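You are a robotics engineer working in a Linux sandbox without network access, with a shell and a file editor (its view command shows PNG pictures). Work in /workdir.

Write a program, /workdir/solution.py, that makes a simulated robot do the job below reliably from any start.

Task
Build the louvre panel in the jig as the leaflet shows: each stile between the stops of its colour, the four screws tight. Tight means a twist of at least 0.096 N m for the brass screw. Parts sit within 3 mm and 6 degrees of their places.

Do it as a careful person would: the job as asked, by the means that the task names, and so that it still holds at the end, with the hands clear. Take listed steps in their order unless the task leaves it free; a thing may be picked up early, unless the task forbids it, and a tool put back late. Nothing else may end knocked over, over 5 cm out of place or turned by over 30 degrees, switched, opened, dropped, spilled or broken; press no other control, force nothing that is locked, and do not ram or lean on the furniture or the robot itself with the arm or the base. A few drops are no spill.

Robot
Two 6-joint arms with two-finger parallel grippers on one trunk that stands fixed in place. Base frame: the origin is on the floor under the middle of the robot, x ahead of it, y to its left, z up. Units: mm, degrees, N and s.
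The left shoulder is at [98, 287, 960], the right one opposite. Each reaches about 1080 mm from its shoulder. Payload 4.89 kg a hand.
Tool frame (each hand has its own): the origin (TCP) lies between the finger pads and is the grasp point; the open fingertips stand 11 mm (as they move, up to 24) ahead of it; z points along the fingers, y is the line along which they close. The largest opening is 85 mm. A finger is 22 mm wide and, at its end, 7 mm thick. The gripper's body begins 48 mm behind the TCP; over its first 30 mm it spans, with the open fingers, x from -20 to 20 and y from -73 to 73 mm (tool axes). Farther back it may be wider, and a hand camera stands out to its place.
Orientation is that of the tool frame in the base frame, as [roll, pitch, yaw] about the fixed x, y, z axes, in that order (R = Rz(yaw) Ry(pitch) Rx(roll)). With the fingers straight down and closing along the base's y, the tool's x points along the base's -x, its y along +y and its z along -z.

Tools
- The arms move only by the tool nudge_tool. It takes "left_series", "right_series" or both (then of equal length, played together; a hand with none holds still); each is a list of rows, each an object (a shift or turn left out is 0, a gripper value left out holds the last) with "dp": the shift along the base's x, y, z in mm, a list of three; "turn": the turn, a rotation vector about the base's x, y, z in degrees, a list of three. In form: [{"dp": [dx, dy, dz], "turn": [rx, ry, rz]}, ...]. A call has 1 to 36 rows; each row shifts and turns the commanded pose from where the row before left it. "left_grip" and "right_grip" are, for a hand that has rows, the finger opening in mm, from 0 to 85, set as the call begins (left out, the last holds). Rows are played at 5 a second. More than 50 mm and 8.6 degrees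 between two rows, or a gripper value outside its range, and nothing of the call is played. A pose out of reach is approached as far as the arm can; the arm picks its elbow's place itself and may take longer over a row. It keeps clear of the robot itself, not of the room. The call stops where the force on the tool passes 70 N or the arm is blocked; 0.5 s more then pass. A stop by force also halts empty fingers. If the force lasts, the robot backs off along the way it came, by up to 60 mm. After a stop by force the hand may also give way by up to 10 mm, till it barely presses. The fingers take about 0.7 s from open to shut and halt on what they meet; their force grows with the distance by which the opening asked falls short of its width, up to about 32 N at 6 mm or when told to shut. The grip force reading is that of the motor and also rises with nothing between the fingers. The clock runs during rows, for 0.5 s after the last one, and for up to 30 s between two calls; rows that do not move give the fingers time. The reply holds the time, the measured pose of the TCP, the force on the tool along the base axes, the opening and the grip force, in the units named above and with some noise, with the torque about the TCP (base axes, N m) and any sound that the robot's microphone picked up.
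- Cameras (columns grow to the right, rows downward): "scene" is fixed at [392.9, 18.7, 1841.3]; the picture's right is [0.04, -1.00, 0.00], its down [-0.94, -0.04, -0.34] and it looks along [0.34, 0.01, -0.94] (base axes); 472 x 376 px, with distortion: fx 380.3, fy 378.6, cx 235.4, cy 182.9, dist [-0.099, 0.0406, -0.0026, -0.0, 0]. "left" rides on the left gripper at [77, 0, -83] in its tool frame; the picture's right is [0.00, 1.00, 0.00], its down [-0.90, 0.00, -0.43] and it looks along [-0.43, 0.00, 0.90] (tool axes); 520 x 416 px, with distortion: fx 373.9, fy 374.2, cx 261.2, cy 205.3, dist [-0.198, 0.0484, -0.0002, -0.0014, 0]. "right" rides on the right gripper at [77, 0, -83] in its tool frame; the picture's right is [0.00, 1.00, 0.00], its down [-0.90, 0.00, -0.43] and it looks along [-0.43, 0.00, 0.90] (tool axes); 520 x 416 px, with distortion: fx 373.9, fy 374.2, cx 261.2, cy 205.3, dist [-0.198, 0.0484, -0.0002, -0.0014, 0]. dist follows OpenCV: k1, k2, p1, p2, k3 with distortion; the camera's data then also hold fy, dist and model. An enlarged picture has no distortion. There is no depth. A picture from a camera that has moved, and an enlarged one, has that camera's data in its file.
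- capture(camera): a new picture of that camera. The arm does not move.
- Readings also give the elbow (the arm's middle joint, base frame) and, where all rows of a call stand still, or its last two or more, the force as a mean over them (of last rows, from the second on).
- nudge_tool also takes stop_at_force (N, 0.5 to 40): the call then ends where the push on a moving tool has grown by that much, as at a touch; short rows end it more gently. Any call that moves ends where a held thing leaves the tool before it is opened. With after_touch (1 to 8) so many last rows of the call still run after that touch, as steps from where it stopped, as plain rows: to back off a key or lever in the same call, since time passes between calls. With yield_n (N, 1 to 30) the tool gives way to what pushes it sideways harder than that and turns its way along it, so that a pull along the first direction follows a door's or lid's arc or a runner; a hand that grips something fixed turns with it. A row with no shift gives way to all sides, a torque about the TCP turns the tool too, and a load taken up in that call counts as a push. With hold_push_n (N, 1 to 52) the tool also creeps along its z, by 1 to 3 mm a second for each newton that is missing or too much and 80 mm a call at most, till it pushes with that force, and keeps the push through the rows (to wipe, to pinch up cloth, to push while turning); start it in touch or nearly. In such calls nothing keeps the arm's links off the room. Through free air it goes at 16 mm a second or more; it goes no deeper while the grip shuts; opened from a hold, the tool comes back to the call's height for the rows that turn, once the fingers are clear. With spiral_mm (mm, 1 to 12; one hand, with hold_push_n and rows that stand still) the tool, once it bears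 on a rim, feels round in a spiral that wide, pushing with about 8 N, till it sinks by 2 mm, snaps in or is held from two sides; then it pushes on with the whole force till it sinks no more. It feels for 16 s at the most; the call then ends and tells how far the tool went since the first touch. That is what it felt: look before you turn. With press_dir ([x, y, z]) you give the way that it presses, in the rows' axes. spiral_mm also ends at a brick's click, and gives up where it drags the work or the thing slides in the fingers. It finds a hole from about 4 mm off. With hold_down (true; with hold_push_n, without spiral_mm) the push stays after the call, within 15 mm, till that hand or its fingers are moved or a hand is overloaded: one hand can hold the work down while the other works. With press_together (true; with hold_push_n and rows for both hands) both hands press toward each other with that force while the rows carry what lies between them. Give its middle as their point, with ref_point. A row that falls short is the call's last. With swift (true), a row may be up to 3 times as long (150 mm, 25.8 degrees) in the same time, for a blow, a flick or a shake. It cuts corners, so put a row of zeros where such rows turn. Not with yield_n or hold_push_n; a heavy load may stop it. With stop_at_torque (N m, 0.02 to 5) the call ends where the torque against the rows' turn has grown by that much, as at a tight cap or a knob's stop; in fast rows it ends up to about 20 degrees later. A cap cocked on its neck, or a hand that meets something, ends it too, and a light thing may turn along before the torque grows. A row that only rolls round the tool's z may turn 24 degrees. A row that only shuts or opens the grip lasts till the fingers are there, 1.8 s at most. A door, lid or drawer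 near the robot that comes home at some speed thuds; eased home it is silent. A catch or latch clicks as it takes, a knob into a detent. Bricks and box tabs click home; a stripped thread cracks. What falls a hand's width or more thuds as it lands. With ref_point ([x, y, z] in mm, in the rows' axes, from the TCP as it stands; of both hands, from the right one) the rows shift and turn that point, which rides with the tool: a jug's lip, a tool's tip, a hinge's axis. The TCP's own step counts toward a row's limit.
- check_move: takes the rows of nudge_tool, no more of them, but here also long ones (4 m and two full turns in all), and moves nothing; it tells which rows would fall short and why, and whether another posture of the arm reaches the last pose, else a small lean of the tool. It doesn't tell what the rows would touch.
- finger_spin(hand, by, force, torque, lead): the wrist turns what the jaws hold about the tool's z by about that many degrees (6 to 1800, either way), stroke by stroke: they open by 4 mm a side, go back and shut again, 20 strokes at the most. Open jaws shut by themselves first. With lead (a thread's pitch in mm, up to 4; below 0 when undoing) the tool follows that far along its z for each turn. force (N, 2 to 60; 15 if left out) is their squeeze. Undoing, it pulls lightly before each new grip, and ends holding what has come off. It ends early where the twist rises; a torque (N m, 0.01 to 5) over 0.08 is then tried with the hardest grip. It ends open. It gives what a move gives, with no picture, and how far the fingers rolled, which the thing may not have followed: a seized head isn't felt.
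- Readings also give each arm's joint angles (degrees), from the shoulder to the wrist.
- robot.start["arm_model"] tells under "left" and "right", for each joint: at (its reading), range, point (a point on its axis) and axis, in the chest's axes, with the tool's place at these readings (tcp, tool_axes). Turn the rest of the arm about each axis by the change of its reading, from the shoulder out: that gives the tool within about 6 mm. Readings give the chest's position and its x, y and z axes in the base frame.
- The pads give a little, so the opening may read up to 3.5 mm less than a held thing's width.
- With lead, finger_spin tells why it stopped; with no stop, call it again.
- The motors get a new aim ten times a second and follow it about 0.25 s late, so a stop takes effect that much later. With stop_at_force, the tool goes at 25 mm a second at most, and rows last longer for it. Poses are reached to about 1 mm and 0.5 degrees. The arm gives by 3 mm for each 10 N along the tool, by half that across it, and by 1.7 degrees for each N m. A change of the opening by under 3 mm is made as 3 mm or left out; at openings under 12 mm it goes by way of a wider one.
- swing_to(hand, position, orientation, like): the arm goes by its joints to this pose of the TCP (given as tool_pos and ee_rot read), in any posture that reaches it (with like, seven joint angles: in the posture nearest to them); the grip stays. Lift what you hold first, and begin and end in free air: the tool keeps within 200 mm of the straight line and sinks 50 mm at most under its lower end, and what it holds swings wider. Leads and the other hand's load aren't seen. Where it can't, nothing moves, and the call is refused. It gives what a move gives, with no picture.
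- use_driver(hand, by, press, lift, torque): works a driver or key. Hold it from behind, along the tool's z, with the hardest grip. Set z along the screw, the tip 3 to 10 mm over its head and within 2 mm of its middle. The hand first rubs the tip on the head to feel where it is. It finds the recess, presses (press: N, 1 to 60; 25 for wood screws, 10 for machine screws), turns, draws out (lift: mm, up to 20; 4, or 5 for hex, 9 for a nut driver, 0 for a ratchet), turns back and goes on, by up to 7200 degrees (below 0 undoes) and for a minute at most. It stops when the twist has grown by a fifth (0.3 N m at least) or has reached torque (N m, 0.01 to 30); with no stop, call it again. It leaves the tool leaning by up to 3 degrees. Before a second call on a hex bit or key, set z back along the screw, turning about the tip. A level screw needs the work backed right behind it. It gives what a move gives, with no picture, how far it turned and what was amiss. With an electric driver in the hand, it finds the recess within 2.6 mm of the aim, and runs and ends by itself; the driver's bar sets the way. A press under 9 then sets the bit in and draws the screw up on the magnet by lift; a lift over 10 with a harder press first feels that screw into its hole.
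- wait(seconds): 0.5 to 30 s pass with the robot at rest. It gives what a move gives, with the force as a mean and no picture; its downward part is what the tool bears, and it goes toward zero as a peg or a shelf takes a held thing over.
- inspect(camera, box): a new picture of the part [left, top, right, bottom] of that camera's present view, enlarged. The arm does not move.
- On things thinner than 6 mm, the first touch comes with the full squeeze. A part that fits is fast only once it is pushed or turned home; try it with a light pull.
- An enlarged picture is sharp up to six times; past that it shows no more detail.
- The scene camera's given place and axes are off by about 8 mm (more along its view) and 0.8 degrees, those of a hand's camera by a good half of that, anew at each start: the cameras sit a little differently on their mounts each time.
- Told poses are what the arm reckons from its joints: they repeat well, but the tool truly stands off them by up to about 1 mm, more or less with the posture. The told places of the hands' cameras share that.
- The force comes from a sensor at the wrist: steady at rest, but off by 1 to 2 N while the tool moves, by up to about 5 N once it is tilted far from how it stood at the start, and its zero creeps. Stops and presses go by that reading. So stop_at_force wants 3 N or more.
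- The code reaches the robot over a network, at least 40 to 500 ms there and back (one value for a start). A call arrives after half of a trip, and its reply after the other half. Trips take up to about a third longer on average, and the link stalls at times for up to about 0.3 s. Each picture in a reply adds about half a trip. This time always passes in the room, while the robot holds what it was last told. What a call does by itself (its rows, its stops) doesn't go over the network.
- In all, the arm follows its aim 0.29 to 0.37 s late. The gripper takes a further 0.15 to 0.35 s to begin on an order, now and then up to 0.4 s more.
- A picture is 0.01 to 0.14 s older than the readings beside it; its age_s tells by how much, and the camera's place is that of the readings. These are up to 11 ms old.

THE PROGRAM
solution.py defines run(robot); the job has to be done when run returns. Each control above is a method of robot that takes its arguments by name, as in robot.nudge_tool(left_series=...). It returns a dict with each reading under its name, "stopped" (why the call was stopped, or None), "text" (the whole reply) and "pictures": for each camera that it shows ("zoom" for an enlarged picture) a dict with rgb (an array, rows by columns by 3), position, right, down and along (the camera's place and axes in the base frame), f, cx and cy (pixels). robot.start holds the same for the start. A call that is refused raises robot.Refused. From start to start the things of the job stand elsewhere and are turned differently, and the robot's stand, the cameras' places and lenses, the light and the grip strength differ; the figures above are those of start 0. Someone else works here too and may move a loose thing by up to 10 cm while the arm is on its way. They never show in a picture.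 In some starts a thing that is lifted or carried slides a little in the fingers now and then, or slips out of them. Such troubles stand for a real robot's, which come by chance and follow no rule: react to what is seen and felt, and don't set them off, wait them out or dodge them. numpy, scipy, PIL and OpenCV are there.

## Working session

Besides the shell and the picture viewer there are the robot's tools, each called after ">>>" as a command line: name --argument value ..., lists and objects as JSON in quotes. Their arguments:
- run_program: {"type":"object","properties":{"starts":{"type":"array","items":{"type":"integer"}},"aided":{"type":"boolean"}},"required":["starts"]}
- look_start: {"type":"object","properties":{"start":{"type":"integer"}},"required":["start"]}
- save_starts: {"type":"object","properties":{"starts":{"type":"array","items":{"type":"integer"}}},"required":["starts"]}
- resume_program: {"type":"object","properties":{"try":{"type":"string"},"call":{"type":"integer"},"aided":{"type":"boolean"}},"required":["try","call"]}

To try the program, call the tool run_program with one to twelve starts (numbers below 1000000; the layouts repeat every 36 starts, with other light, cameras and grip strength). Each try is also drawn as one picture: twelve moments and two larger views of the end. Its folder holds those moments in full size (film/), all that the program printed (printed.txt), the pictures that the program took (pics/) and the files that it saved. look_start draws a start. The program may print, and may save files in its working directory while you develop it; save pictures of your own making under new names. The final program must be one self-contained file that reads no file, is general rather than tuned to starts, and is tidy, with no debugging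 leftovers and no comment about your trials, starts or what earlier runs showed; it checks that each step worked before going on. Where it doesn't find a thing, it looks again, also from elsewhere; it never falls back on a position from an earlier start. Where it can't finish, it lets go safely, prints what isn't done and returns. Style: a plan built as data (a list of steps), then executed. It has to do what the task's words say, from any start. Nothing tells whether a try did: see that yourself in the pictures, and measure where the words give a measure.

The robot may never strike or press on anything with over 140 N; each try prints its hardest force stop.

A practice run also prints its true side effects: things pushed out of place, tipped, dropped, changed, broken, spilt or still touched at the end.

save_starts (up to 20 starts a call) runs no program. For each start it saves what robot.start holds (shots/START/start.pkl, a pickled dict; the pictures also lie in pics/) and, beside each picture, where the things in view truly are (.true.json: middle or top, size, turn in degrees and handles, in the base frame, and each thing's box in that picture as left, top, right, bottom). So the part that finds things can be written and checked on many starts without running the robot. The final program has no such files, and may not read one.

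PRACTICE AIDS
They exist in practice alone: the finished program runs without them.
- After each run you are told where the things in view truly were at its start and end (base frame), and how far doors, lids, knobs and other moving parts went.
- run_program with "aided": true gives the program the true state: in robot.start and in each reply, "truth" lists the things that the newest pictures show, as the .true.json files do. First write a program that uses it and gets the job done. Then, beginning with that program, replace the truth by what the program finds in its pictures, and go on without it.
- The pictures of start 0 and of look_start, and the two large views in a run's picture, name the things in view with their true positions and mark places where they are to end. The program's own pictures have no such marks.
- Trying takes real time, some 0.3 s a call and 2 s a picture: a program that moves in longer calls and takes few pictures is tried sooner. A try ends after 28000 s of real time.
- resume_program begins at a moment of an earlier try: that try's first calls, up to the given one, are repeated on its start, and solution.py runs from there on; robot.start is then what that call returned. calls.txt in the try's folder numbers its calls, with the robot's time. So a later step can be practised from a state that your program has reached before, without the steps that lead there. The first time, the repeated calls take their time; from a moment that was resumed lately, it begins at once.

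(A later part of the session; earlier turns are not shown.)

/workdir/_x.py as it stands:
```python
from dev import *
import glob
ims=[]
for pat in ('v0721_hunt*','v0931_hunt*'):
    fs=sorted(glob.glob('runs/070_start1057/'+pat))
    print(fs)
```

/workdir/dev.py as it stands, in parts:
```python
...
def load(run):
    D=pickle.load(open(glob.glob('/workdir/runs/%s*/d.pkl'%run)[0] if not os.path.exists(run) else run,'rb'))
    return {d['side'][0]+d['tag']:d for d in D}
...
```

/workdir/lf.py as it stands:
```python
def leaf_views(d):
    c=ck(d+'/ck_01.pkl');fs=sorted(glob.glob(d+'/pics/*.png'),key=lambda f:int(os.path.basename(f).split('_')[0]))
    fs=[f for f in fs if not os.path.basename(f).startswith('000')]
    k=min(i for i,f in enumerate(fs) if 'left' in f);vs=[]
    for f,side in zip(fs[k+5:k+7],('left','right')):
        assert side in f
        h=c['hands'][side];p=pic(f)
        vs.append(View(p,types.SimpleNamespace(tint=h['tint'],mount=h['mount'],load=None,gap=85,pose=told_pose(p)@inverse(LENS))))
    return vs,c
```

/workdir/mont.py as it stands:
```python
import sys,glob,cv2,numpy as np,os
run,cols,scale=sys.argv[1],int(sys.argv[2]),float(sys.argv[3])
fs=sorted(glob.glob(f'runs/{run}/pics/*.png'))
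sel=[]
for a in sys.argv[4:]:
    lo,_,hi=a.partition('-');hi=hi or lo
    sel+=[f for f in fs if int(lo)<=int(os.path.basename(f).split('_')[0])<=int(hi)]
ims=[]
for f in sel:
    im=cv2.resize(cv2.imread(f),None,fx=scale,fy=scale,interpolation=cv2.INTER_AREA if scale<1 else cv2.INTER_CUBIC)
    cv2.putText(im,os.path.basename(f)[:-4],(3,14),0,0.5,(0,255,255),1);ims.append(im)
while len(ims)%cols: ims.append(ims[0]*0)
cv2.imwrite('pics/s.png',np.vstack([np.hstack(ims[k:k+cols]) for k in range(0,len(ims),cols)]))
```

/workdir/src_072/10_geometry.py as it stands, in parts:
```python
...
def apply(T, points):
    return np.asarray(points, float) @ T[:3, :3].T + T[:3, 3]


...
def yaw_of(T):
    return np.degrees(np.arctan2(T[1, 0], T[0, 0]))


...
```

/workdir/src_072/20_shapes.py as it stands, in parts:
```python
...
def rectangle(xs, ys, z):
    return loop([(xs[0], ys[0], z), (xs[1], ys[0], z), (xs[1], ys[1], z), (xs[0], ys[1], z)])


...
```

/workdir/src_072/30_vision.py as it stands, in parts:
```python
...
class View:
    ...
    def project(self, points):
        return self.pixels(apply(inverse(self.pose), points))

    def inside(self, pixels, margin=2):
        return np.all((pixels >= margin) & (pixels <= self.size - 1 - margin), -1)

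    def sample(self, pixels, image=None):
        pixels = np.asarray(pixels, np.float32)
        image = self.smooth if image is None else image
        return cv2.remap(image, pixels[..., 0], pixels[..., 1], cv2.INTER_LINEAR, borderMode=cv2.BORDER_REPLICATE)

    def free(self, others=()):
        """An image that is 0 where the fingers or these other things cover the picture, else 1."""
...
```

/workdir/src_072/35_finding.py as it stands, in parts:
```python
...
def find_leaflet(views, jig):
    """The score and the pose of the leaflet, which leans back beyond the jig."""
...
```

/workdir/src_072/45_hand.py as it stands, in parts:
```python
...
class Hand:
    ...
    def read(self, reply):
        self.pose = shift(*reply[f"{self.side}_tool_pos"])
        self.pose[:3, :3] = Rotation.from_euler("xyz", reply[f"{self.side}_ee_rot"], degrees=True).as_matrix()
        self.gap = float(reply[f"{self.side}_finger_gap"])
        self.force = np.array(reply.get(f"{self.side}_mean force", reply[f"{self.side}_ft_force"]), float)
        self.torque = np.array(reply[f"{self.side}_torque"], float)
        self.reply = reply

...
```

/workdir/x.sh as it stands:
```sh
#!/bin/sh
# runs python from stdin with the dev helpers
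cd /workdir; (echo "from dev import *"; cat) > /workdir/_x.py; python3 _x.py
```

```bash
cd /workdir && ls runs/072_start1069/pics | grep png | sort -n | awk -F_ '$1>700 && $1<880' | tr '\n' ' '; grep -v '# dev$' src/70*
```

```text
704_left.png 707_left.png 710_left.png 714_left.png 725_left.png 731_left.png 735_left.png 738_left.png 741_left.png 744_left.png 747_left.png 751_left.png 768_left.png 772_left.png 775_left.png 778_left.png 781_left.png 784_left.png 787_left.png 791_left.png 808_left.png 811_left.png 814_left.png 818_left.png 832_left.png 837_left.png 848_left.png 856_left.png 859_left.png 863_left.png 875_left.png 879_right.png 

# ---------------------------------------------------------------- screws
# The left hand stands each screw in its hole, holding it by the head.

SCREWS = [f"screw {k}" for k in range(1, 5)]
BEAD_TOP = PLATE + 44
STARTED, DRIVEN = BEAD_TOP + 3, BEAD_TOP - 8  # the height of a screw's middle, stood in its hole and tight
LYING_SLACK = (0, 1.5, 1.5, 5, 0, 0)
SCREW_SPOTS = [(120, 230), (150, 420), (-40, 260), (-40, 450), (220, 120), (0, 0), (-60, -200)]  # where to look for loose ones


def head_grasp(lean):
    """The tool's pose in a standing screw's frame, with the head just inside the pads' ends."""
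    return shift(z=10) @ turn(y=-lean) @ FINGERS_DOWN @ shift(-3, 0, 4.5 - fingertip(9))


def lying_grasp(yaw, tilt, aside=0.0):
    """(cost, width, grasp) for a lying screw, with the pads' lowest corner on the bench.

    At yaw 0 or 180 the pads meet the sides of the head, at 90 or 270 the screw's two ends; else they turn it as they close.
    aside, from -1 to 1, moves them along their faces, as far as they still catch the screw."""
    askew = abs((yaw + 90) % 180 - 90)
    x, height, width = (9.9, 4.65, 9.0) if askew < 8 else (0.0, 3.4, 18.0 if askew < 28 else 24.0)
    sin, cos, lean = max(abs(np.sin(np.radians(tilt))), 0.01), np.cos(np.radians(tilt)), np.sign(tilt)
    inset = np.clip(0.35 * height / sin, height / (sin + cos), 11)
    depth = (height - inset * sin) / cos
    on_pad = inset / cos if aside * lean >= 0 else min(depth / sin, (22 - inset) / cos)
    on_screw = max((x - along) * np.cos(np.radians(yaw)) * np.sign(aside) for along in (-6, max(x, 6)))
    aside *= max(on_pad - 2.5, 0) + on_screw
    anchor = turn(y=-83) @ shift(x, 0, height - 3.4) @ turn(z=yaw) @ shift(aside) @ turn(y=-tilt)
    grasp = anchor @ FINGERS_DOWN @ shift(lean * (inset - 11), 0, depth - fingertip(width))
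    return abs(tilt) / 10 + abs(aside) / 4 + np.interp(askew, (0, 5, 45, 70, 90), (0, 1, 5, 10, 3)), width, grasp


def on_its_head(T):
    return T[2, 2] < -0.9


def lying_flat(T):
    """The pose of a screw that lies flat under one at this pose."""
    floor = min(apply(T, (0, 0, z))[2] - radius * np.hypot(*T[:2, 2]) for z, radius in ((-11, 2.4), (8, 4.65), (12, 3.7)))
    return T if abs(T[2, 2]) < 0.2 else flat(*T[:2, 3], floor, np.degrees(np.arctan2(T[1, 2], T[0, 2]))) @ KINDS["screw"].rest


def facing(point, z, turns):
    """Upright poses over a point, turned by these angles from the left arm's heading."""
    return [flat(*point[:2], z, heading("left", point) + yaw) for yaw in turns]


def look_down_at(shop, point, far, side=0):
    """A close view of a point on top of something, from wherever the left hand has a free sight of it; if asked, from a side."""
    turns = (0, -20, 20, -40, 40) if side else (0, -20, 20, -40, 40, -70, 70, -110, 110, -150, 150)
    patch = [edge[0] for edge in circle(0, 0, 3, 7)]
    return shop.left.look_at(point, far, heading("left", point) + 80 * side, 30 if side else 10, turns, patch=patch)


def block_seats(world):
    return [world.poses["screw block"] @ shift(x, 0, 16) for x in (-75, -25, 25, 75) if "screw block" in world.poses]


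def mottling(view, T):
    """How uneven the view is where the head of a screw in the block would be, leaving out the hole. Bare wood is even."""
    head, eye = np.array([(x, y, 10) for x in range(-5, 6) for y in range(-5, 6) if np.hypot(x, y) < 5.2]), inverse(T) @ view.pose
    behind = head + (head - eye[:3, 3]) * 11 / (eye[2, 3] - 10)
    head = head[np.hypot(behind[:, 0], behind[:, 1]) > 4]
    colours = np.log(view.sample(view.project(apply(T, head))[None])[0] + 8)
    return np.std(colours - head @ np.linalg.lstsq(head, colours, rcond=None)[0], 0).max()


def standing_screws(shop):
    world = shop.world
    if "screw block" not in world.poses:
        return []
    view = shop.left.look_at(apply(world.poses["screw block"], (0, 0, 15)), 220, tilt=20)
    if not world.refit("screw block", [view], (4, 4, 0, 0, 0, 2)):
        raise Trouble("the screw block is not where it was")
    seats = [facing(T[:3, 3], BENCH + 16, [0])[0] for T in block_seats(world)]
    merits = np.array([mottling(view, T) for T in seats])
    return [seats[k] for k in np.argsort(-np.minimum(merits, 0.25), kind="stable") if merits[k] > 0.11]


def brass_in(colours):
    r, g, b = (colours[..., k] + 8 for k in range(3))
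    return ramp(r * b / (g * g), 0.85, 0.55) * (r > 1.02 * g)


def brassiness(view, T, low=-10):
    """How much the view shows the colour of brass where a screw's head, and its shank down to low, would be: from 0 to 1."""
    points = [*itertools.product((-2.5, 0, 2.5), (-2.5, 0, 2.5), [10]), *itertools.product([0], [0], range(low, 8, 2))]
    return np.mean(brass_in(view.sample(view.project(apply(T, points))[None])))


def loose_screws(shop, view, centre, reach, count):
    """(merit, pose) for what looks like a screw round a point, lying or on its head; the best first."""
    kind, things = KINDS["screw"], shop.world.on_bench()
    known = [(shop.world.shapes[name], T) for name, T in shop.world.poses.items()
             if name in ("leaflet", "driver", *SLATS, *SCREWS)]
    known += [(SCREW, T) for T in block_seats(shop.world) if shop.block_in_use]
    found = []
    for score, T in kind.guesses([view], centre, (reach, reach), count, known, Relief(things, centre, reach)):
        way = view.pose[:3, 3] - T[:3, 3]
        on_head = shift(*T[:3, 3] + 8.6 * way / way[2]) @ turn(x=180)
        fits = [kind.fit(T, [view], things), Fit(SCREW, on_head, [view], (8, 8, 0, 0, 0, 0), things)] if score > 0.2 else []
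        found += [(fit.share + fit.support + brassiness(view, fit.pose), fit.pose) for fit in fits]
    return sorted(found, key=lambda pair: -pair[0])


def agreement(T, views, things):
    """How many edges a screw at about this pose explains in these views, and how much it looks like one, from 0 to 3."""
    fits = [Fit(SCREW, T, [view], (0.8, 0.8, 0.8, 2, 2, 0), things) for view in views]
    return np.mean([(fit.score, fit.share + fit.support + brassiness(view, fit.pose)) for fit, view in zip(fits, views)], 0)


def propped_poses(views, point, things):
    """Likely poses for a screw close to a point that has one end on the ground and leans on something."""
    turns = np.array([turn(z=yaw) @ turn(y=dip) for dip in (24, 36, 48, 60, 72) for yaw in range(0, 360, 12)])
    feet = point + np.array([*itertools.product(np.arange(-21, 22, 1.5), np.arange(-21, 22, 1.5), [0])])
    feet[:, 2] = Relief(things, point, 24)(feet) + 3.5
    lines, scores = feet[:, None, None] + turns[:, None, :3, 2] * np.arange(0, 21, 5)[:, None], 0.0
    for view in views:
        pixels = view.project(lines)
        brass = view.sample(pixels.reshape(len(feet), -1, 2), cv2.GaussianBlur(brass_in(view.smooth), (0, 0), 3))
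        lengths = np.linalg.norm(pixels[:, :, 0] - pixels[:, :, -1], axis=2)
        scores += (brass.reshape(pixels.shape[:3]).mean(2) - 0.3) * (10 + lengths)
    guesses = [shift(*lines[scores[:, k].argmax(), k, 2]) @ turns[k] for k in np.argsort(-scores.max(0))[:8]]
    return [Fit(SCREW, T @ turn(x=flip), views, (1.5, 2, 2, 8, 8, 0), things).pose for T in guesses for flip in (0, 180)]


def screw_near(shop, point):
    """The pose of the loose screw within a few cm of a point, from close by; None if there is none."""
    views = [look_down_at(shop, point, 170)]
    found = loose_screws(shop, views[0], point, 44, 5)
    merit, T = found[0] if found else (0.0, None)
    if found and brassiness(views[0], T) > 0.4 and (merit < 2.6 or on_its_head(T)):
        for side in (-1, 1):
            with contextlib.suppress(NoWay):
                views.append(look_down_at(shop, T[:3, 3], 170, side))
        poses = [T, *propped_poses(views, T[:3, 3], shop.world.on_bench())]
        edges, merits = np.transpose([agreement(pose, views, shop.world.on_bench()) for pose in poses])
        best = edges.argmax() if edges.max() > edges[0] + 2 else 0
        merit, T = merits[best] if best else merit, poses[best]
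    return T if merit > 1.9 else None


def likely_places(shop, name):
    """Yields points where a loose screw may lie: where it was last, then what overviews of the bench show."""
    last, checked = [np.r_[T[:2, 3], BENCH] for T in [shop.world.lost.get(name)] if T is not None], []
    yield from (point + (0, 0, Relief(shop.world.on_bench(), point, 10, 10)(point) - BENCH + 3) for point in last)
    for x, y in [*(apply(inverse(shop.right.jig), point)[:2] for point in last), *SCREW_SPOTS]:
        with contextlib.suppress(NoWay):
            view, = shop.overview(shop.left, [(x, y)], 300)
            found = loose_screws(shop, view, shop.spot(x, y), 220, 16)
            for merit, T in found[:6]:
                fresh = all(np.linalg.norm(T[:3, 3] - point) > 15 for point in checked)
                if fresh and (merit > 1.6 or brassiness(view, T) > 0.55):
                    checked.append(T[:3, 3])
                    yield T[:3, 3]


def find_screw(shop, name):
    for point in likely_places(shop, name):
        with contextlib.suppress(NoWay):
            T = screw_near(shop, point)
            if T is not None:
                return T
    raise Trouble("no screw is to be seen")


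def screw_rests(shop):
    """Poses for a screw on the free bench and what speaks against each, the best first: they let it be taken by its head."""
    spots = np.array([shop.spot(x, y, BENCH - PLATE) for x in range(-120, 181, 20) for y in range(190, 581, 30)])
    room = gaps_to(spots[:, None], np.zeros(1), shop.world.things(), BENCH + 1)
    spots, room = spots[room > 20], room[room > 20]
    rests = np.array([flat(*spot, yaw) @ KINDS["screw"].rest for spot in spots for yaw in range(0, 360, 15)])
    prices = [shop.left.price(rests @ lying_grasp(0, tilt)[2], 19.0, (), 30.0, BENCH + 1) for tilt in (-60, 0)]
    slanting, steep = np.minimum(prices, 20).reshape(2, len(spots), -1)
    costs = slanting + (np.roll(slanting, 1, 1) + np.roll(slanting, -1, 1)) / 4
    costs = (costs + 0.3 * steep.mean(1)[:, None] + 0.1 * np.maximum(50 - room, 0)[:, None]).ravel()
    return rests[np.argsort(costs)], np.sort(costs)


def sweep_screw(shop, name):
    """With the shut fingertips, tips a screw off its head, or sweeps one that allows no grip into the open. Tells where to."""
    hand, world, T = shop.left, shop.world, shop.world.poses[name]
    tall = on_its_head(T)
    spot, tip = lying_flat(T)[:3, 3] - (0, 0, 3.4), np.array([*itertools.product((-11, 11), (-7, 7), [fingertip(0)])])
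    tools = np.array([turn(z=heading("left", spot) + yaw) @ turn(y=-lean) @ turn(z=spin) @ FINGERS_DOWN @ shift(z=-fingertip(0))
                      for yaw in (-90, -45, 0, 45, 90) for lean in (8, 20, 32, 44) for spin in range(0, 360, 30)])
    tools[:, 2, 3] -= spread_out(tools, tip)[:, :, 2].min(1)
    tools = tools[hand.room(shift(*spot + (0, 0, 35)) @ tools, 0.0, skip=(name, "other hand")) > -12]
    options = []
    for yaw, aside in itertools.product(range(0, 360, 15), (0, -5, 5, -9, 9)):
        way, middle = turn(z=yaw)[:3, 0], spot + aside * turn(z=yaw)[:3, 1]
        room = gaps_to((spot + 35 * way)[None, None], np.zeros(1), world.things(skip=(name,)), spot[2] + 1)[0]
        x, y, _ = apply(inverse(hand.jig), spot + 35 * way)
        if room > 2 and x > -150 and (abs(x) > 90 or abs(y) > 120):  # neither off the bench nor in among the slats
            back = 18 + 8 * abs(T[:3, 2] @ way)
            costs = np.max([hand.price(shift(*middle + far * way) @ tools, 0.0, (name,), 25.0, spot[2] + 1)
                            for far in np.linspace(-back, 20, 4)], 0)
            costs += way @ unit(spot - shoulder("left")) * 4 + max(30 - room, 0) / 3
            costs += abs(aside) * (0.2 + np.abs(tools[:, :3, 0] @ way))
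            starts = shift(*middle - back * way) @ tools
            costs += world.qualms(starts) + spread_out(tools, tip)[:, :, 2].mean(1) / 2
            options.append((costs.min(), starts[costs.argmin()], way, back))
    cost, start, way, back = min(options, key=lambda option: option[0], default=[NO_WAY] * 4)
    if cost > 0.9 * NO_WAY:
        raise Trouble("the screw lies where the fingers cannot get at it")
    hand.travel(above(start, 25), 0.0)
    hand.settle(above(start, 25))
    if not hand.slide((0, 0, -21), 5.0):
        hand.slide((0, 0, -7), 3.0, 1.0)
    if tall:
        hand.line(above(hand.aim, 13), 7)
    if hand.slide((back + (10 if tall else 22)) * way + (0, 0, 1), 8.0, 2.0) or hand.pose[2, 3] > start[2, 3] + 3:
        world.snags.append(start)
    hand.line(above(hand.aim, 25), 8)
    world.lost[name] = shift(*(15 if tall else 30) * way) @ world.poses.pop(name)
    return world.lost[name][:3, 3]


def lay_handy(shop, name):
    """Lays a screw that cannot be taken by its head where it can, or at least nearer to that. Tells where it lies."""
    hand, (rests, costs) = shop.left, screw_rests(shop)
    if hand.held != name:
        T = lying_flat(shop.world.poses[name])
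        square = [lying_grasp(yaw, tilt) for yaw in range(0, 360, 90) for tilt in range(-60, 45, 4)]
        anyhow = [lying_grasp(*way) for way in itertools.product(range(0, 360, 5), range(-60, 45, 6), (0, -0.6, 0.6, -1, 1))]
        choice = (choose_grasp(hand, name, square, rests[costs < costs[0] + 8][:12], 30.0, T, 11)
                  or choose_grasp(hand, name, anyhow, (), 30.0, T, 20))
        if choice is None:
            return sweep_screw(shop, name)
        level = inverse(shop.world.poses[name]) @ T
        take(hand, name, (*choice[:2], level @ choice[2]), LYING_SLACK, 30.0, touch=True)
        hand.load = SCREW, hand.load[1] @ level
    set_down(hand, rests[np.argsort(costs + hand.price(rests @ inverse(hand.load[1]), hand.gap + 6, floor=BENCH + 1))])
    shop.world.lost[name] = shop.world.poses.pop(name)
    return shop.world.lost[name][:3, 3]


def held_by_head(hand):
    return hand.load[1][2, 2] < -0.75 and 7 < hand.gap < 11


def pick_screw(shop, name, seats):
    hand, world = shop.left, shop.world
    for other in set(SCREWS) - shop.seated:
        world.drop(other)
    if shop.tries or not {"comb", "screw block"} <= set(world.poses):
        shop.survey_supplies()
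    if (shop.block_in_use and name not in world.lost) != (shop.tries % 3 == 2):  # every third try starts at the less likely place
        standing = standing_screws(shop)
        shop.block_in_use = len(standing) > 0
        options = [(abs(lean - 15) / 8 + abs(yaw) / 30, 9.0, turn(z=yaw) @ head_grasp(lean))
                   for lean in (0, 10, 16, 22, 28, 33, 37) for yaw in (0, -25, 25, -50, 50, -75, 75)]
        for T in standing:
            world.put(name, SCREW, T)
            choice = choose_grasp(hand, name, options, seats, 30.0)
            if choice is not None:
                return take(hand, name, choice, (2, 2, 0, 1, 1, 0), 30.0)
        world.drop(name)
    T = find_screw(shop, name)
    options = [((60 - tilt) / 4, *lying_grasp(0, -tilt)[1:]) for tilt in (60, 56, 52, 48)]
    for limit in (18 if shop.tries % 2 else NO_WAY, *[NO_WAY] * 4):  # every other try first moves a screw out of a tight spot
        world.put(name, SCREW, T)
        choice = None if T[2, 2] < 0 else choose_grasp(hand, name, options, seats, 30.0, limit=limit)
        if choice is not None:
            return take(hand, name, choice, LYING_SLACK, 30.0, touch=True)
        T = screw_near(shop, sweep_screw(shop, name) if on_its_head(T) else lay_handy(shop, name))
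        if T is None:
            break
    raise Trouble("the screw does not lie where it can be taken")


def find_hole(view, place):
    """The middle of the screw hole near its place, or None if it does not show."""
    spots = place + np.dstack([*np.mgrid[-7:7.1:0.5, -7:7.1:0.5], np.zeros((29, 29))])
    light = cv2.GaussianBlur(view.sample(view.project(spots)).sum(2), (0, 0), 3)
    fit = Fit(HOLE, shift(*spots.reshape(-1, 3)[light.argmin()]), [view], (1, 1, 0, 0, 0, 0))
    return fit.pose[:3, 3] if fit.share > 0.6 and light.min() < 0.55 * np.median(light) else None


def stands_in_hole(shop, name, view, hole):
    """Whether a screw shows standing in a hole, by its outline and its colour. If so, it counts as seated."""
    fit = Fit(SCREW, facing(hole, STARTED, [0])[0], [view], (1.5, 1.5, 1, 2, 2, 0), shop.world.things(skip=(name,)))
    brass = brassiness(view, fit.pose, 0)
    shows = fit.share > 0.2 and brass > 0.15 and fit.share + brass > 0.75
    if not shows or fit.pose[2, 3] > STARTED + 4 or np.linalg.norm(fit.pose[:2, 3] - hole[:2]) > 3.5:
        return False
    shop.world.put(name, SCREW, facing(fit.pose[:3, 3], STARTED, [0])[0])
    shop.seated.add(name)
    return True


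def straighten_bead(shop, side, end, force):
    """Pushes an end of a bead back against the jig's outer stops, with the right hand's shut fingertips."""
    hand = shop.right
    shop.park(shop.left)
    options = [(lean / 3 - y / 10, hand.jig @ shift(48 * side, y * end, 37.5 + 0.2 * lean) @ turn(0.5 * lean, -0.87 * lean))
               for lean in (0, 6, 12, 16) for y in (0, 18, 36)]
    costs, poses = (np.array(part) for part in zip(*options))
    poses = poses @ turn(z=90) @ FINGERS_DOWN @ shift(z=-fingertip(0))
    start = poses[np.argmin(costs + hand.price(shift(21 * side, 0, 12) @ poses, 0.0))]
    hand.travel(above(start, 25), 0.0)
    hand.settle(above(start, 25))
    if not hand.slide((0, 0, -25), 4.0, 2.0):
        hand.slide((24 * side, 0, 0), force, 1.0)
        hand.line(moved(hand.aim, (-4 * side, 0, 0)), 4)
    hand.line(above(hand.aim, 25), 12)
    shop.park(hand)


def line_up(shop, name, side, end):
    """The middle of a screw's hole, or None if the screw stands in it.

    A bead that has swung inboard there is pushed back first."""
    hand = shop.left
    place = apply(hand.jig, (95 * side, HOLE_X * end, 44))
    for force, allowed in ((0.0, 2.2), (5.0, 2.2), (9.0, 2.6), (13.0, 3.2)):
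        if force:
            straighten_bead(shop, side, end, force)
        hole = find_hole(look_down_at(shop, place, 160), place)
        if hole is None and stands_in_hole(shop, name, hand.look_at(place, 170, heading("left", place), 50), place):
            return None
        if hole is not None and side * (place[0] - hole[0]) < allowed:
            return hole
    raise Trouble("the screw hole does not show in its place")


def fit_screw(shop, name, side, end):
    hand = shop.left
    shop.park(shop.right)
    if hand.held and (shop.tries % 2 == 0 or not held_by_head(hand)):
        lay_handy(shop, name)
    hole = line_up(shop, name, side, end)
    if hole is None:
        return
    seats = facing(hole, STARTED, range(-45, 46, 15))
    if not hand.held:
        pick_screw(shop, name, seats)
    seat = seats[best_seat(hand, [above(seat, 1) for seat in seats], 30.0)]
    hover = above(seat, 21) @ inverse(hand.load[1])
    beside = moved(hover, shop.spot(104 * side, 150, 52) - hole)  # the way along the bead keeps the screw off the open slats
    if hand.room([beside], load=hand.load)[0] > 14:
        hand.travel(beside)
    hand.travel(hover)
    for dx, dy in WIDE_SEARCH:
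        view = hand.look()
        check_load(hand, view, (0.5, 0.4, 0.8, 3, 6, 0))
        seen = find_hole(view, hole)  # seen in one picture, the hole and the screw share most of the camera's error
        goal = moved(seat @ shift(dx, dy), 0 if seen is None else 0.7 * (seen - hole)) @ inverse(hand.load[1])
        hand.settle(above(goal, 14))
        hand.slide((0, 0, -15), 3.5, 1.0)
        short = hand.pose[2, 3] - goal[2, 3]
        if short < 3.5:
            break
        hand.line(above(hand.aim, 21 - short), 6)
    else:
        raise Trouble("the screw does not enter its hole")
    leave(hand, 30.0)
    shop.world.lost[name] = shop.world.poses.pop(name)
    view = hand.look()
    if not stands_in_hole(shop, name, view, hole):
        raise Trouble("the screw does not stand in its hole")
```

```bash
cd /workdir && python3 mont.py 072_start1069 4 0.7 731 747 751 768 787 791 808 811 814 818 832 837
```

```text
(no output)
```

View /workdir/pics/s.png

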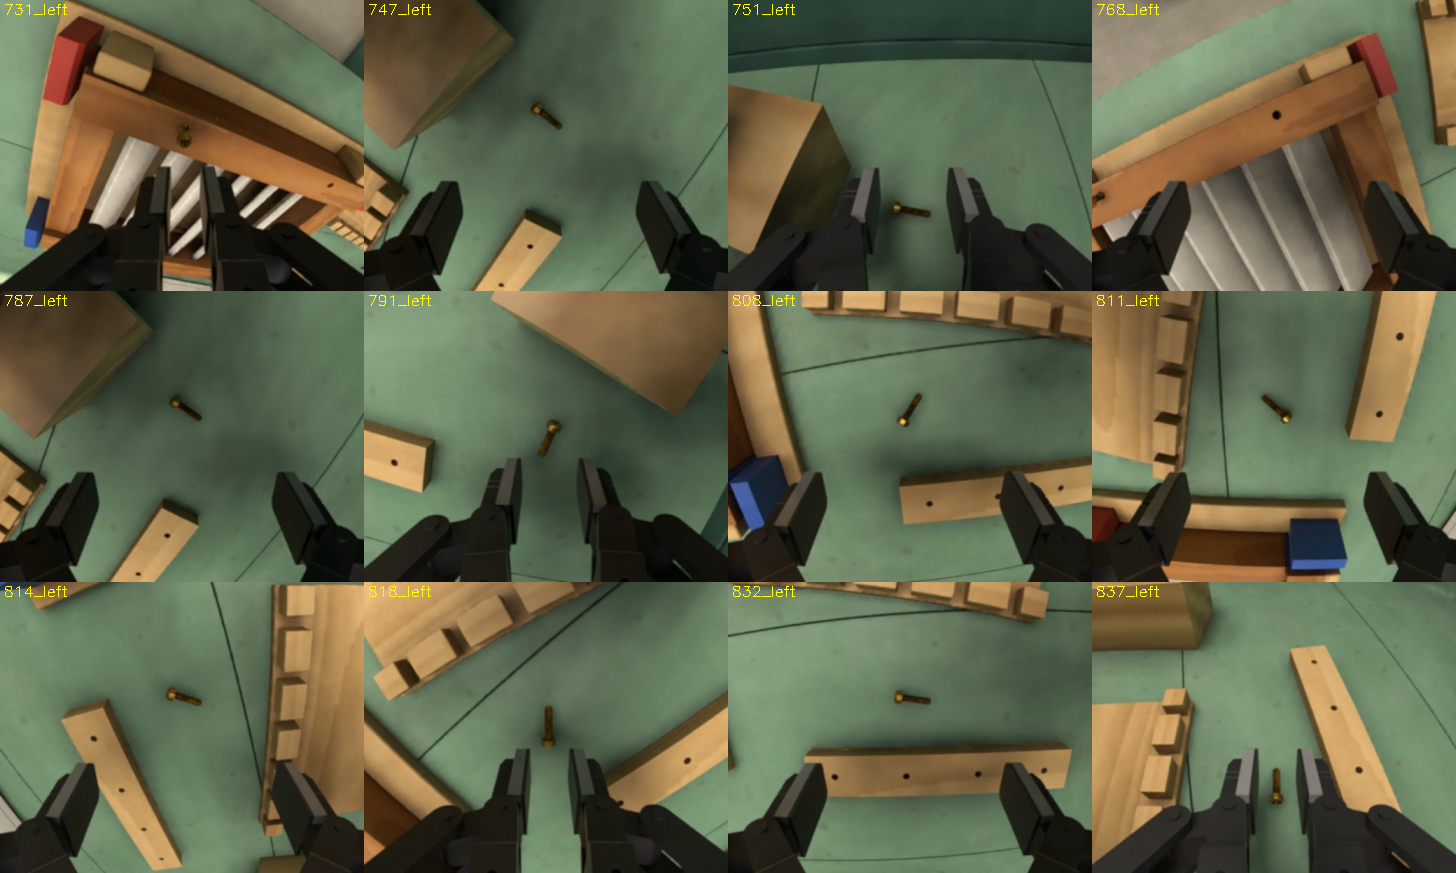

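```bash
cd /workdir && cat > sun.py <<'E'
import glob,re,cv2,json,numpy as np,sys
def top(f):
    im=cv2.imread(f);c=json.load(open(f[:-4]+'.json'))
    ys,xs=np.meshgrid(np.arange(700,-760,-4.),np.arange(1150,560,-4.))
    P=np.stack([xs,ys,0*xs+745],-1)-np.array(c['position']);L=P@np.array([c['right'],c['down'],c['along']]).T
    x,y=L[...,0]/L[...,2],L[...,1]/L[...,2];r=x*x+y*y;k=1+r*(c['dist'][0]+r*c['dist'][1])
    return cv2.remap(im,np.float32(x*k*c['f']+c['cx']),np.float32(y*k*c['f']+c['cy']),cv2.INTER_LINEAR)
S={}
for f in glob.glob('runs/*/pics/000_scene.png')+glob.glob('shots/*/pics/000_scene.png'):
    n=int(re.findall(r'(\d+)/pics',f)[0])
    if n>=int(sys.argv[1]): S.setdefault(n,f)
R=[]
for n,f in S.items():
    try: t=top(f)
    except Exception as e: continue
    R.append(((t[50:,:,1]>235).mean(),n,t))
R.sort(key=lambda r:-r[0]);print(len(R),[(n,round(s,3)) for s,n,_ in R[:24]])
ims=[]
for s,n,t in R[:24]:
    t=t.copy();cv2.putText(t,str(n),(3,14),0,0.5,(0,0,255),2);ims.append(t)
cv2.imwrite('pics/s.png',np.vstack([np.hstack(ims[k:k+4]) for k in range(0,len(ims)-3,4)]))
E
python3 sun.py 0
```

```text
169 [(1040, np.float64(0.298)), (1043, np.float64(0.284)), (1075, np.float64(0.238)), (198, np.float64(0.233)), (318, np.float64(0.217)), (1020, np.float64(0.189)), (1025, np.float64(0.168)), (1026, np.float64(0.158)), (20, np.float64(0.155)), (1030, np.float64(0.145)), (323, np.float64(0.143)), (1068, np.float64(0.133)), (8, np.float64(0.127)), (1000, np.float64(0.118)), (1021, np.float64(0.102)), (3, np.float64(0.1)), (1011, np.float64(0.097)), (1037, np.float64(0.092)), (1063, np.float64(0.089)), (18, np.float64(0.083)), (302, np.float64(0.083)), (155, np.float64(0.082)), (1076, np.float64(0.079)), (149, np.float64(0.078))]
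```

View /workdir/pics/s.png

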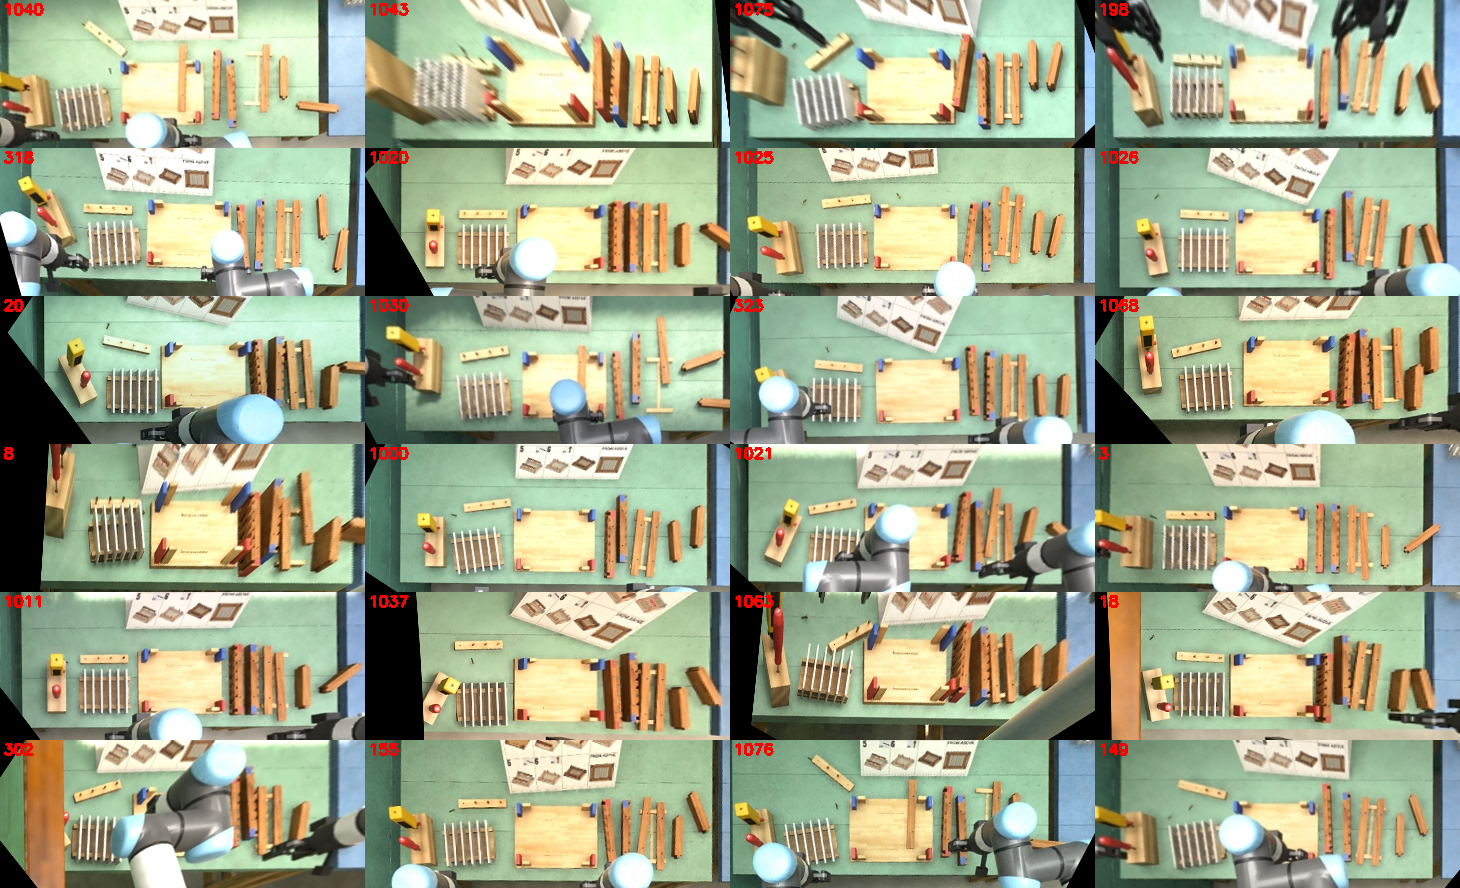

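```bash
cd /workdir && sed -i 's|    R.append(((t\[50:,:,1\]>235).mean(),n,t))|    g=t[:,10:340].astype(float);m=(g[...,1]>=g[...,2])\&(g[...,1]>=g[...,0])\&(g[...,1]>50);base=np.median(g[...,1][m]);b=(m\&(g[...,1]>min(base*1.35,250))).mean(1);rows=np.nonzero(b>0.2)[0];R.append((float(rows.max()) if len(rows) else -1,n,t))|; s|round(s,3)|int(1150-4*s)|' sun.py && python3 sun.py 0
```

```text
169 [(1043, 594), (1063, 650), (1020, 766), (1075, 770), (1040, 782), (318, 782), (198, 794), (1030, 794), (310, 898), (206, 910), (1057, 922), (30, 922), (316, 950), (26, 974), (209, 982), (1065, 982), (17, 986), (1022, 1006), (9, 1038), (203, 1050), (12, 1062), (1042, 1078), (1008, 1078), (1076, 1102)]
```

View /workdir/pics/s.png

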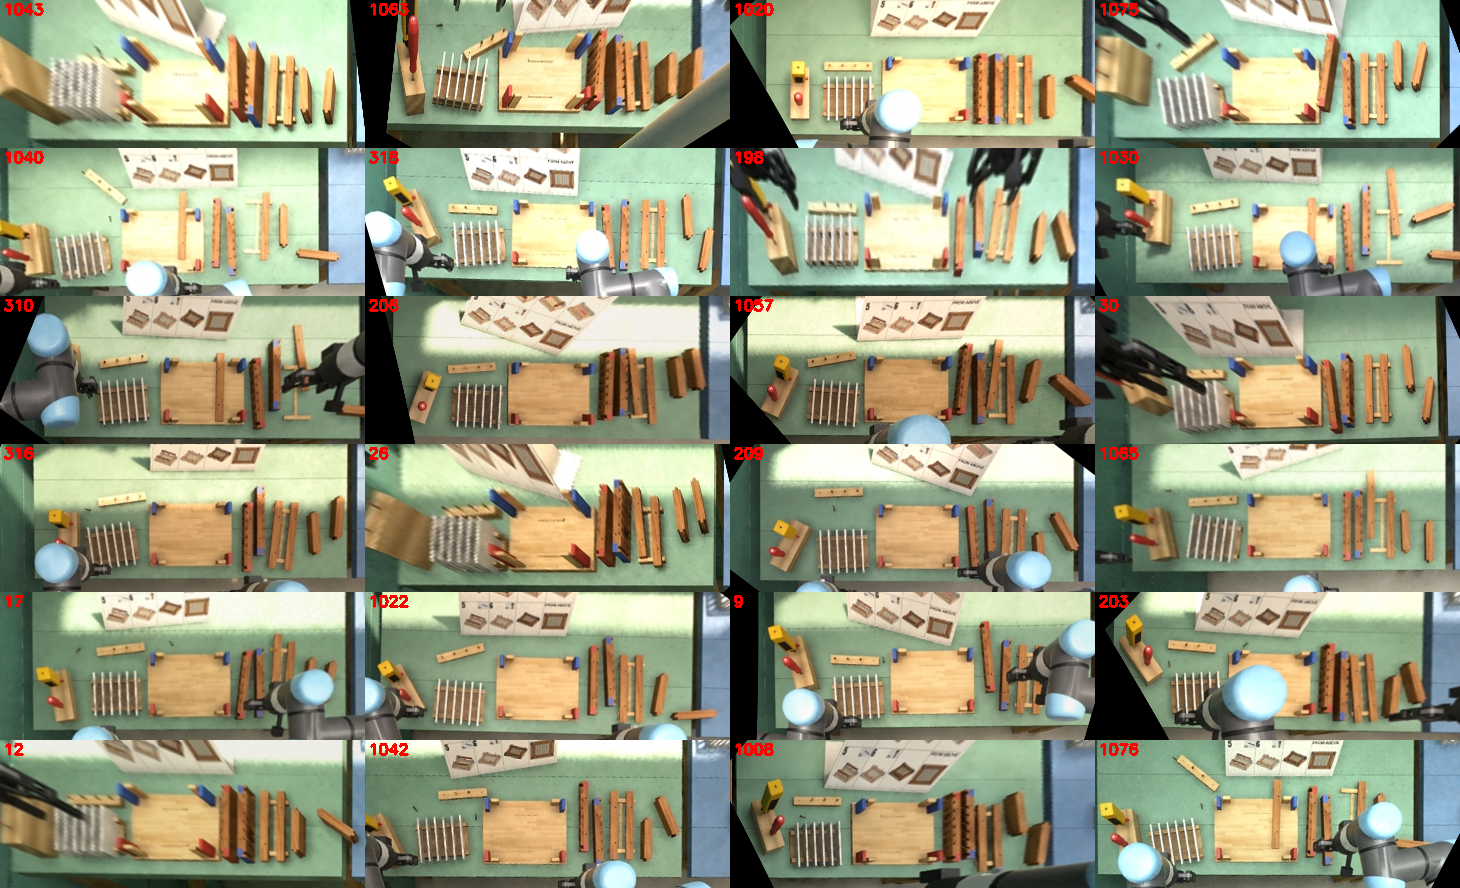

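```bash
cd /workdir && ls -d runs/*_start{206,209,203,310,316,1022,17,26,9,12} 2>/dev/null | tr '\n' ' '; ./x.sh <<'E'
exec(open('lf.py').read())
ims=[]
for d in ['057_start206','057_start209','057_start203','063_start310','063_start316','070_start1065']:
    vs,c=leaf_views('runs/'+d)
    s,T=find_leaflet(vs,c['hands']['right']['jig']);print(d,round(s,2),T[:2,3].round(),yaw_of(T).round(),c['poses']['leaflet'][:2,3].round())
    ys,zs=np.meshgrid(np.arange(250,-250,-1.),np.arange(230,-30,-1.))
    P=apply(T,np.stack([0*ys,ys,zs],-1))
    acc=0;n=0
    for v in vs:
        px=v.project(P);seen=v.inside(px)&(v.sample(px,v.free())>0.9)
        acc=acc+v.sample(px)*seen[...,None];n=n+seen
    im=(acc/np.maximum(n,1)[...,None]).astype(np.uint8)[...,::-1].copy();cv2.rectangle(im,(40,0),(460,230),(0,0,255),1);ims.append(im)
cv2.imwrite('pics/s.png',np.vstack([np.hstack(ims[:3]),np.hstack(ims[3:])]))
E
```

```text
runs/010_start9 runs/029_start17 runs/057_start203 runs/057_start206 runs/057_start209 runs/059_start209 runs/061_start310 runs/063_start310 runs/063_start316 runs/067_start1022 057_start206 0.87 [1008.  115.] -18.0 [1002.  106.]
057_start209 0.85 [1019.  -61.] -20.0 [1016.  -65.]
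057_start203 0.95 [989. 100.] -4.0 [987.  95.]
063_start310 0.88 [1010.   14.] -4.0 [1010.    8.]
063_start316 0.9 [1042. -101.] -2.0 [1041. -105.]
070_start1065 0.94 [1084. -116.] 18.0 [1087. -115.]
```

View /workdir/pics/s.png

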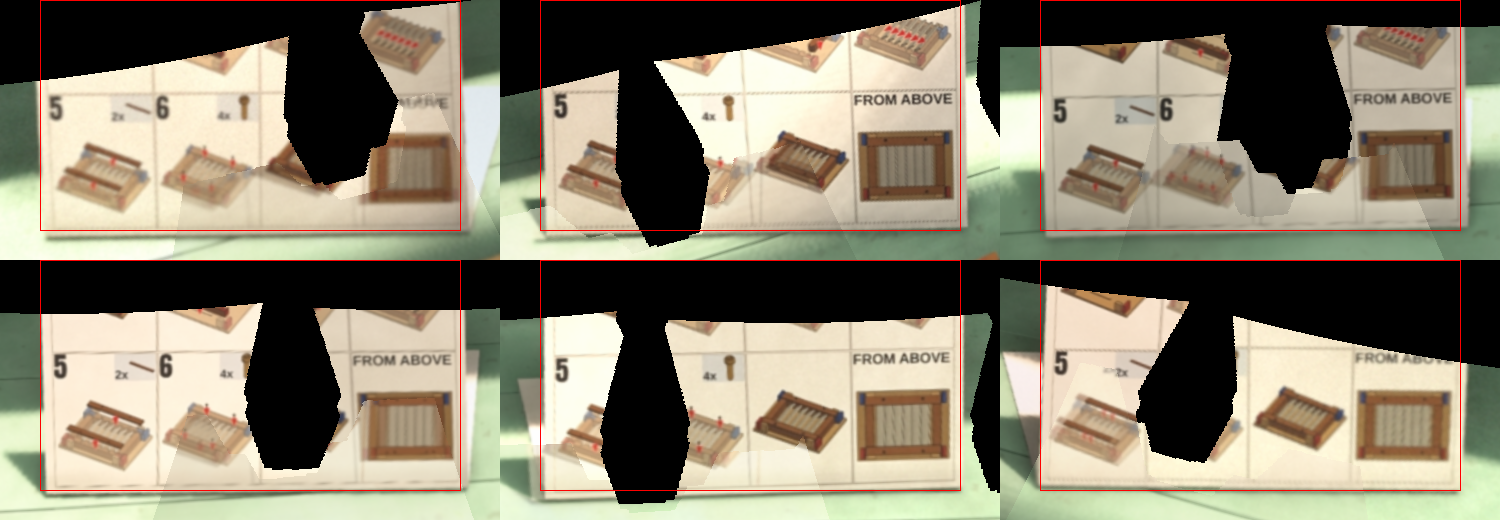

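```bash
cd /workdir && python3 - <<'E'
import pickle,numpy as np
L=pickle.load(open('lying.pkl','rb'))
print({k if isinstance(k,int) else k[-2:]:[int(np.array(T)[0,3]) for T in v] for k,v in L.items() if len(v)})
E
```

```text
{'36': [849], '37': [926, 950], '39': [866], '41': [849, 885], '43': [973], '44': [876], '45': [873], '46': [934], '47': [883], '51': [932], '52': [868], '53': [925, 950], '54': [968], '55': [1044], '56': [1035], '57': [976], '59': [859, 941], '61': [929], '63': [954], '64': [882], '65': [894], '67': [955], '68': [1059, 875], '69': [1020, 926], '70': [869, 840], '71': [955]}
```

>>> save_starts --starts '[1112,1148,1184,1220,1256,1292,1328,1364,1400,1436,1113,1149,1185,1221,1257,1293,1329,1365,1401,1437]'

```text
shots/1112: start.pkl, pics/000_scene.true.json, pics/000_right.true.json, pics/000_left.true.json
shots/1148: start.pkl, pics/000_scene.true.json, pics/000_right.true.json, pics/000_left.true.json
shots/1184: start.pkl, pics/000_scene.true.json, pics/000_right.true.json, pics/000_left.true.json
shots/1220: start.pkl, pics/000_scene.true.json, pics/000_right.true.json, pics/000_left.true.json
shots/1256: start.pkl, pics/000_scene.true.json, pics/000_right.true.json, pics/000_left.true.json
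shots/1292: start.pkl, pics/000_scene.true.json, pics/000_right.true.json, pics/000_left.true.json
shots/1328: start.pkl, pics/000_scene.true.json, pics/000_right.true.json, pics/000_left.true.json
shots/1364: start.pkl, pics/000_scene.true.json, pics/000_right.true.json, pics/000_left.true.json
shots/1400: start.pkl, pics/000_scene.true.json, pics/000_right.true.json, pics/000_left.true.json
shots/1436: start.pkl, pics/000_scene.true.json, pics/000_right.true.json, pics/000_left.true.json
shots/1113: start.pkl, pics/000_scene.true.json, pics/000_right.true.json, pics/000_left.true.json
shots/1149: start.pkl, pics/000_scene.true.json, pics/000_right.true.json, pics/000_left.true.json
shots/1185: start.pkl, pics/000_scene.true.json, pics/000_right.true.json, pics/000_left.true.json
shots/1221: start.pkl, pics/000_scene.true.json, pics/000_right.true.json, pics/000_left.true.json
shots/1257: start.pkl, pics/000_scene.true.json, pics/000_right.true.json, pics/000_left.true.json
shots/1293: start.pkl, pics/000_scene.true.json, pics/000_right.true.json, pics/000_left.true.json
shots/1329: start.pkl, pics/000_scene.true.json, pics/000_right.true.json, pics/000_left.true.json
shots/1365: start.pkl, pics/000_scene.true.json, pics/000_right.true.json, pics/000_left.true.json
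shots/1401: start.pkl, pics/000_scene.true.json, pics/000_right.true.json, pics/000_left.true.json
shots/1437: start.pkl, pics/000_scene.true.json, pics/000_right.true.json, pics/000_left.true.json
```

>>> save_starts --starts '[1099,1135,1171,1207,1243,1279,1315,1351,1387,1423,1100,1136,1172,1208,1244,1280,1316,1352,1388,1424]'

```text
shots/1099: start.pkl, pics/000_scene.true.json, pics/000_right.true.json, pics/000_left.true.json
shots/1135: start.pkl, pics/000_scene.true.json, pics/000_right.true.json, pics/000_left.true.json
shots/1171: start.pkl, pics/000_scene.true.json, pics/000_right.true.json, pics/000_left.true.json
shots/1207: start.pkl, pics/000_scene.true.json, pics/000_right.true.json, pics/000_left.true.json
shots/1243: start.pkl, pics/000_scene.true.json, pics/000_right.true.json, pics/000_left.true.json
shots/1279: start.pkl, pics/000_scene.true.json, pics/000_right.true.json, pics/000_left.true.json
shots/1315: start.pkl, pics/000_scene.true.json, pics/000_right.true.json, pics/000_left.true.json
shots/1351: start.pkl, pics/000_scene.true.json, pics/000_right.true.json, pics/000_left.true.json
shots/1387: start.pkl, pics/000_scene.true.json, pics/000_right.true.json, pics/000_left.true.json
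shots/1423: start.pkl, pics/000_scene.true.json, pics/000_right.true.json, pics/000_left.true.json
shots/1100: start.pkl, pics/000_scene.true.json, pics/000_right.true.json, pics/000_left.true.json
shots/1136: start.pkl, pics/000_scene.true.json, pics/000_right.true.json, pics/000_left.true.json
shots/1172: start.pkl, pics/000_scene.true.json, pics/000_right.true.json, pics/000_left.true.json
shots/1208: start.pkl, pics/000_scene.true.json, pics/000_right.true.json, pics/000_left.true.json
shots/1244: start.pkl, pics/000_scene.true.json, pics/000_right.true.json, pics/000_left.true.json
shots/1280: start.pkl, pics/000_scene.true.json, pics/000_right.true.json, pics/000_left.true.json
shots/1316: start.pkl, pics/000_scene.true.json, pics/000_right.true.json, pics/000_left.true.json
shots/1352: start.pkl, pics/000_scene.true.json, pics/000_right.true.json, pics/000_left.true.json
shots/1388: start.pkl, pics/000_scene.true.json, pics/000_right.true.json, pics/000_left.true.json
shots/1424: start.pkl, pics/000_scene.true.json, pics/000_right.true.json, pics/000_left.true.json
```

```bash
cd /workdir && python3 sun.py 1090
```

```text
40 [(1329, 674), (1135, 882), (1207, 950), (1424, 1070), (1352, 1106), (1401, 1122), (1149, 1122), (1387, 1150), (1292, 1154), (1279, 1154), (1244, 1154), (1388, 1154), (1293, 1154), (1316, 1154), (1220, 1154), (1315, 1154), (1221, 1154), (1351, 1154), (1364, 1154), (1243, 1154), (1112, 1154), (1436, 1154), (1208, 1154), (1437, 1154)]
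```

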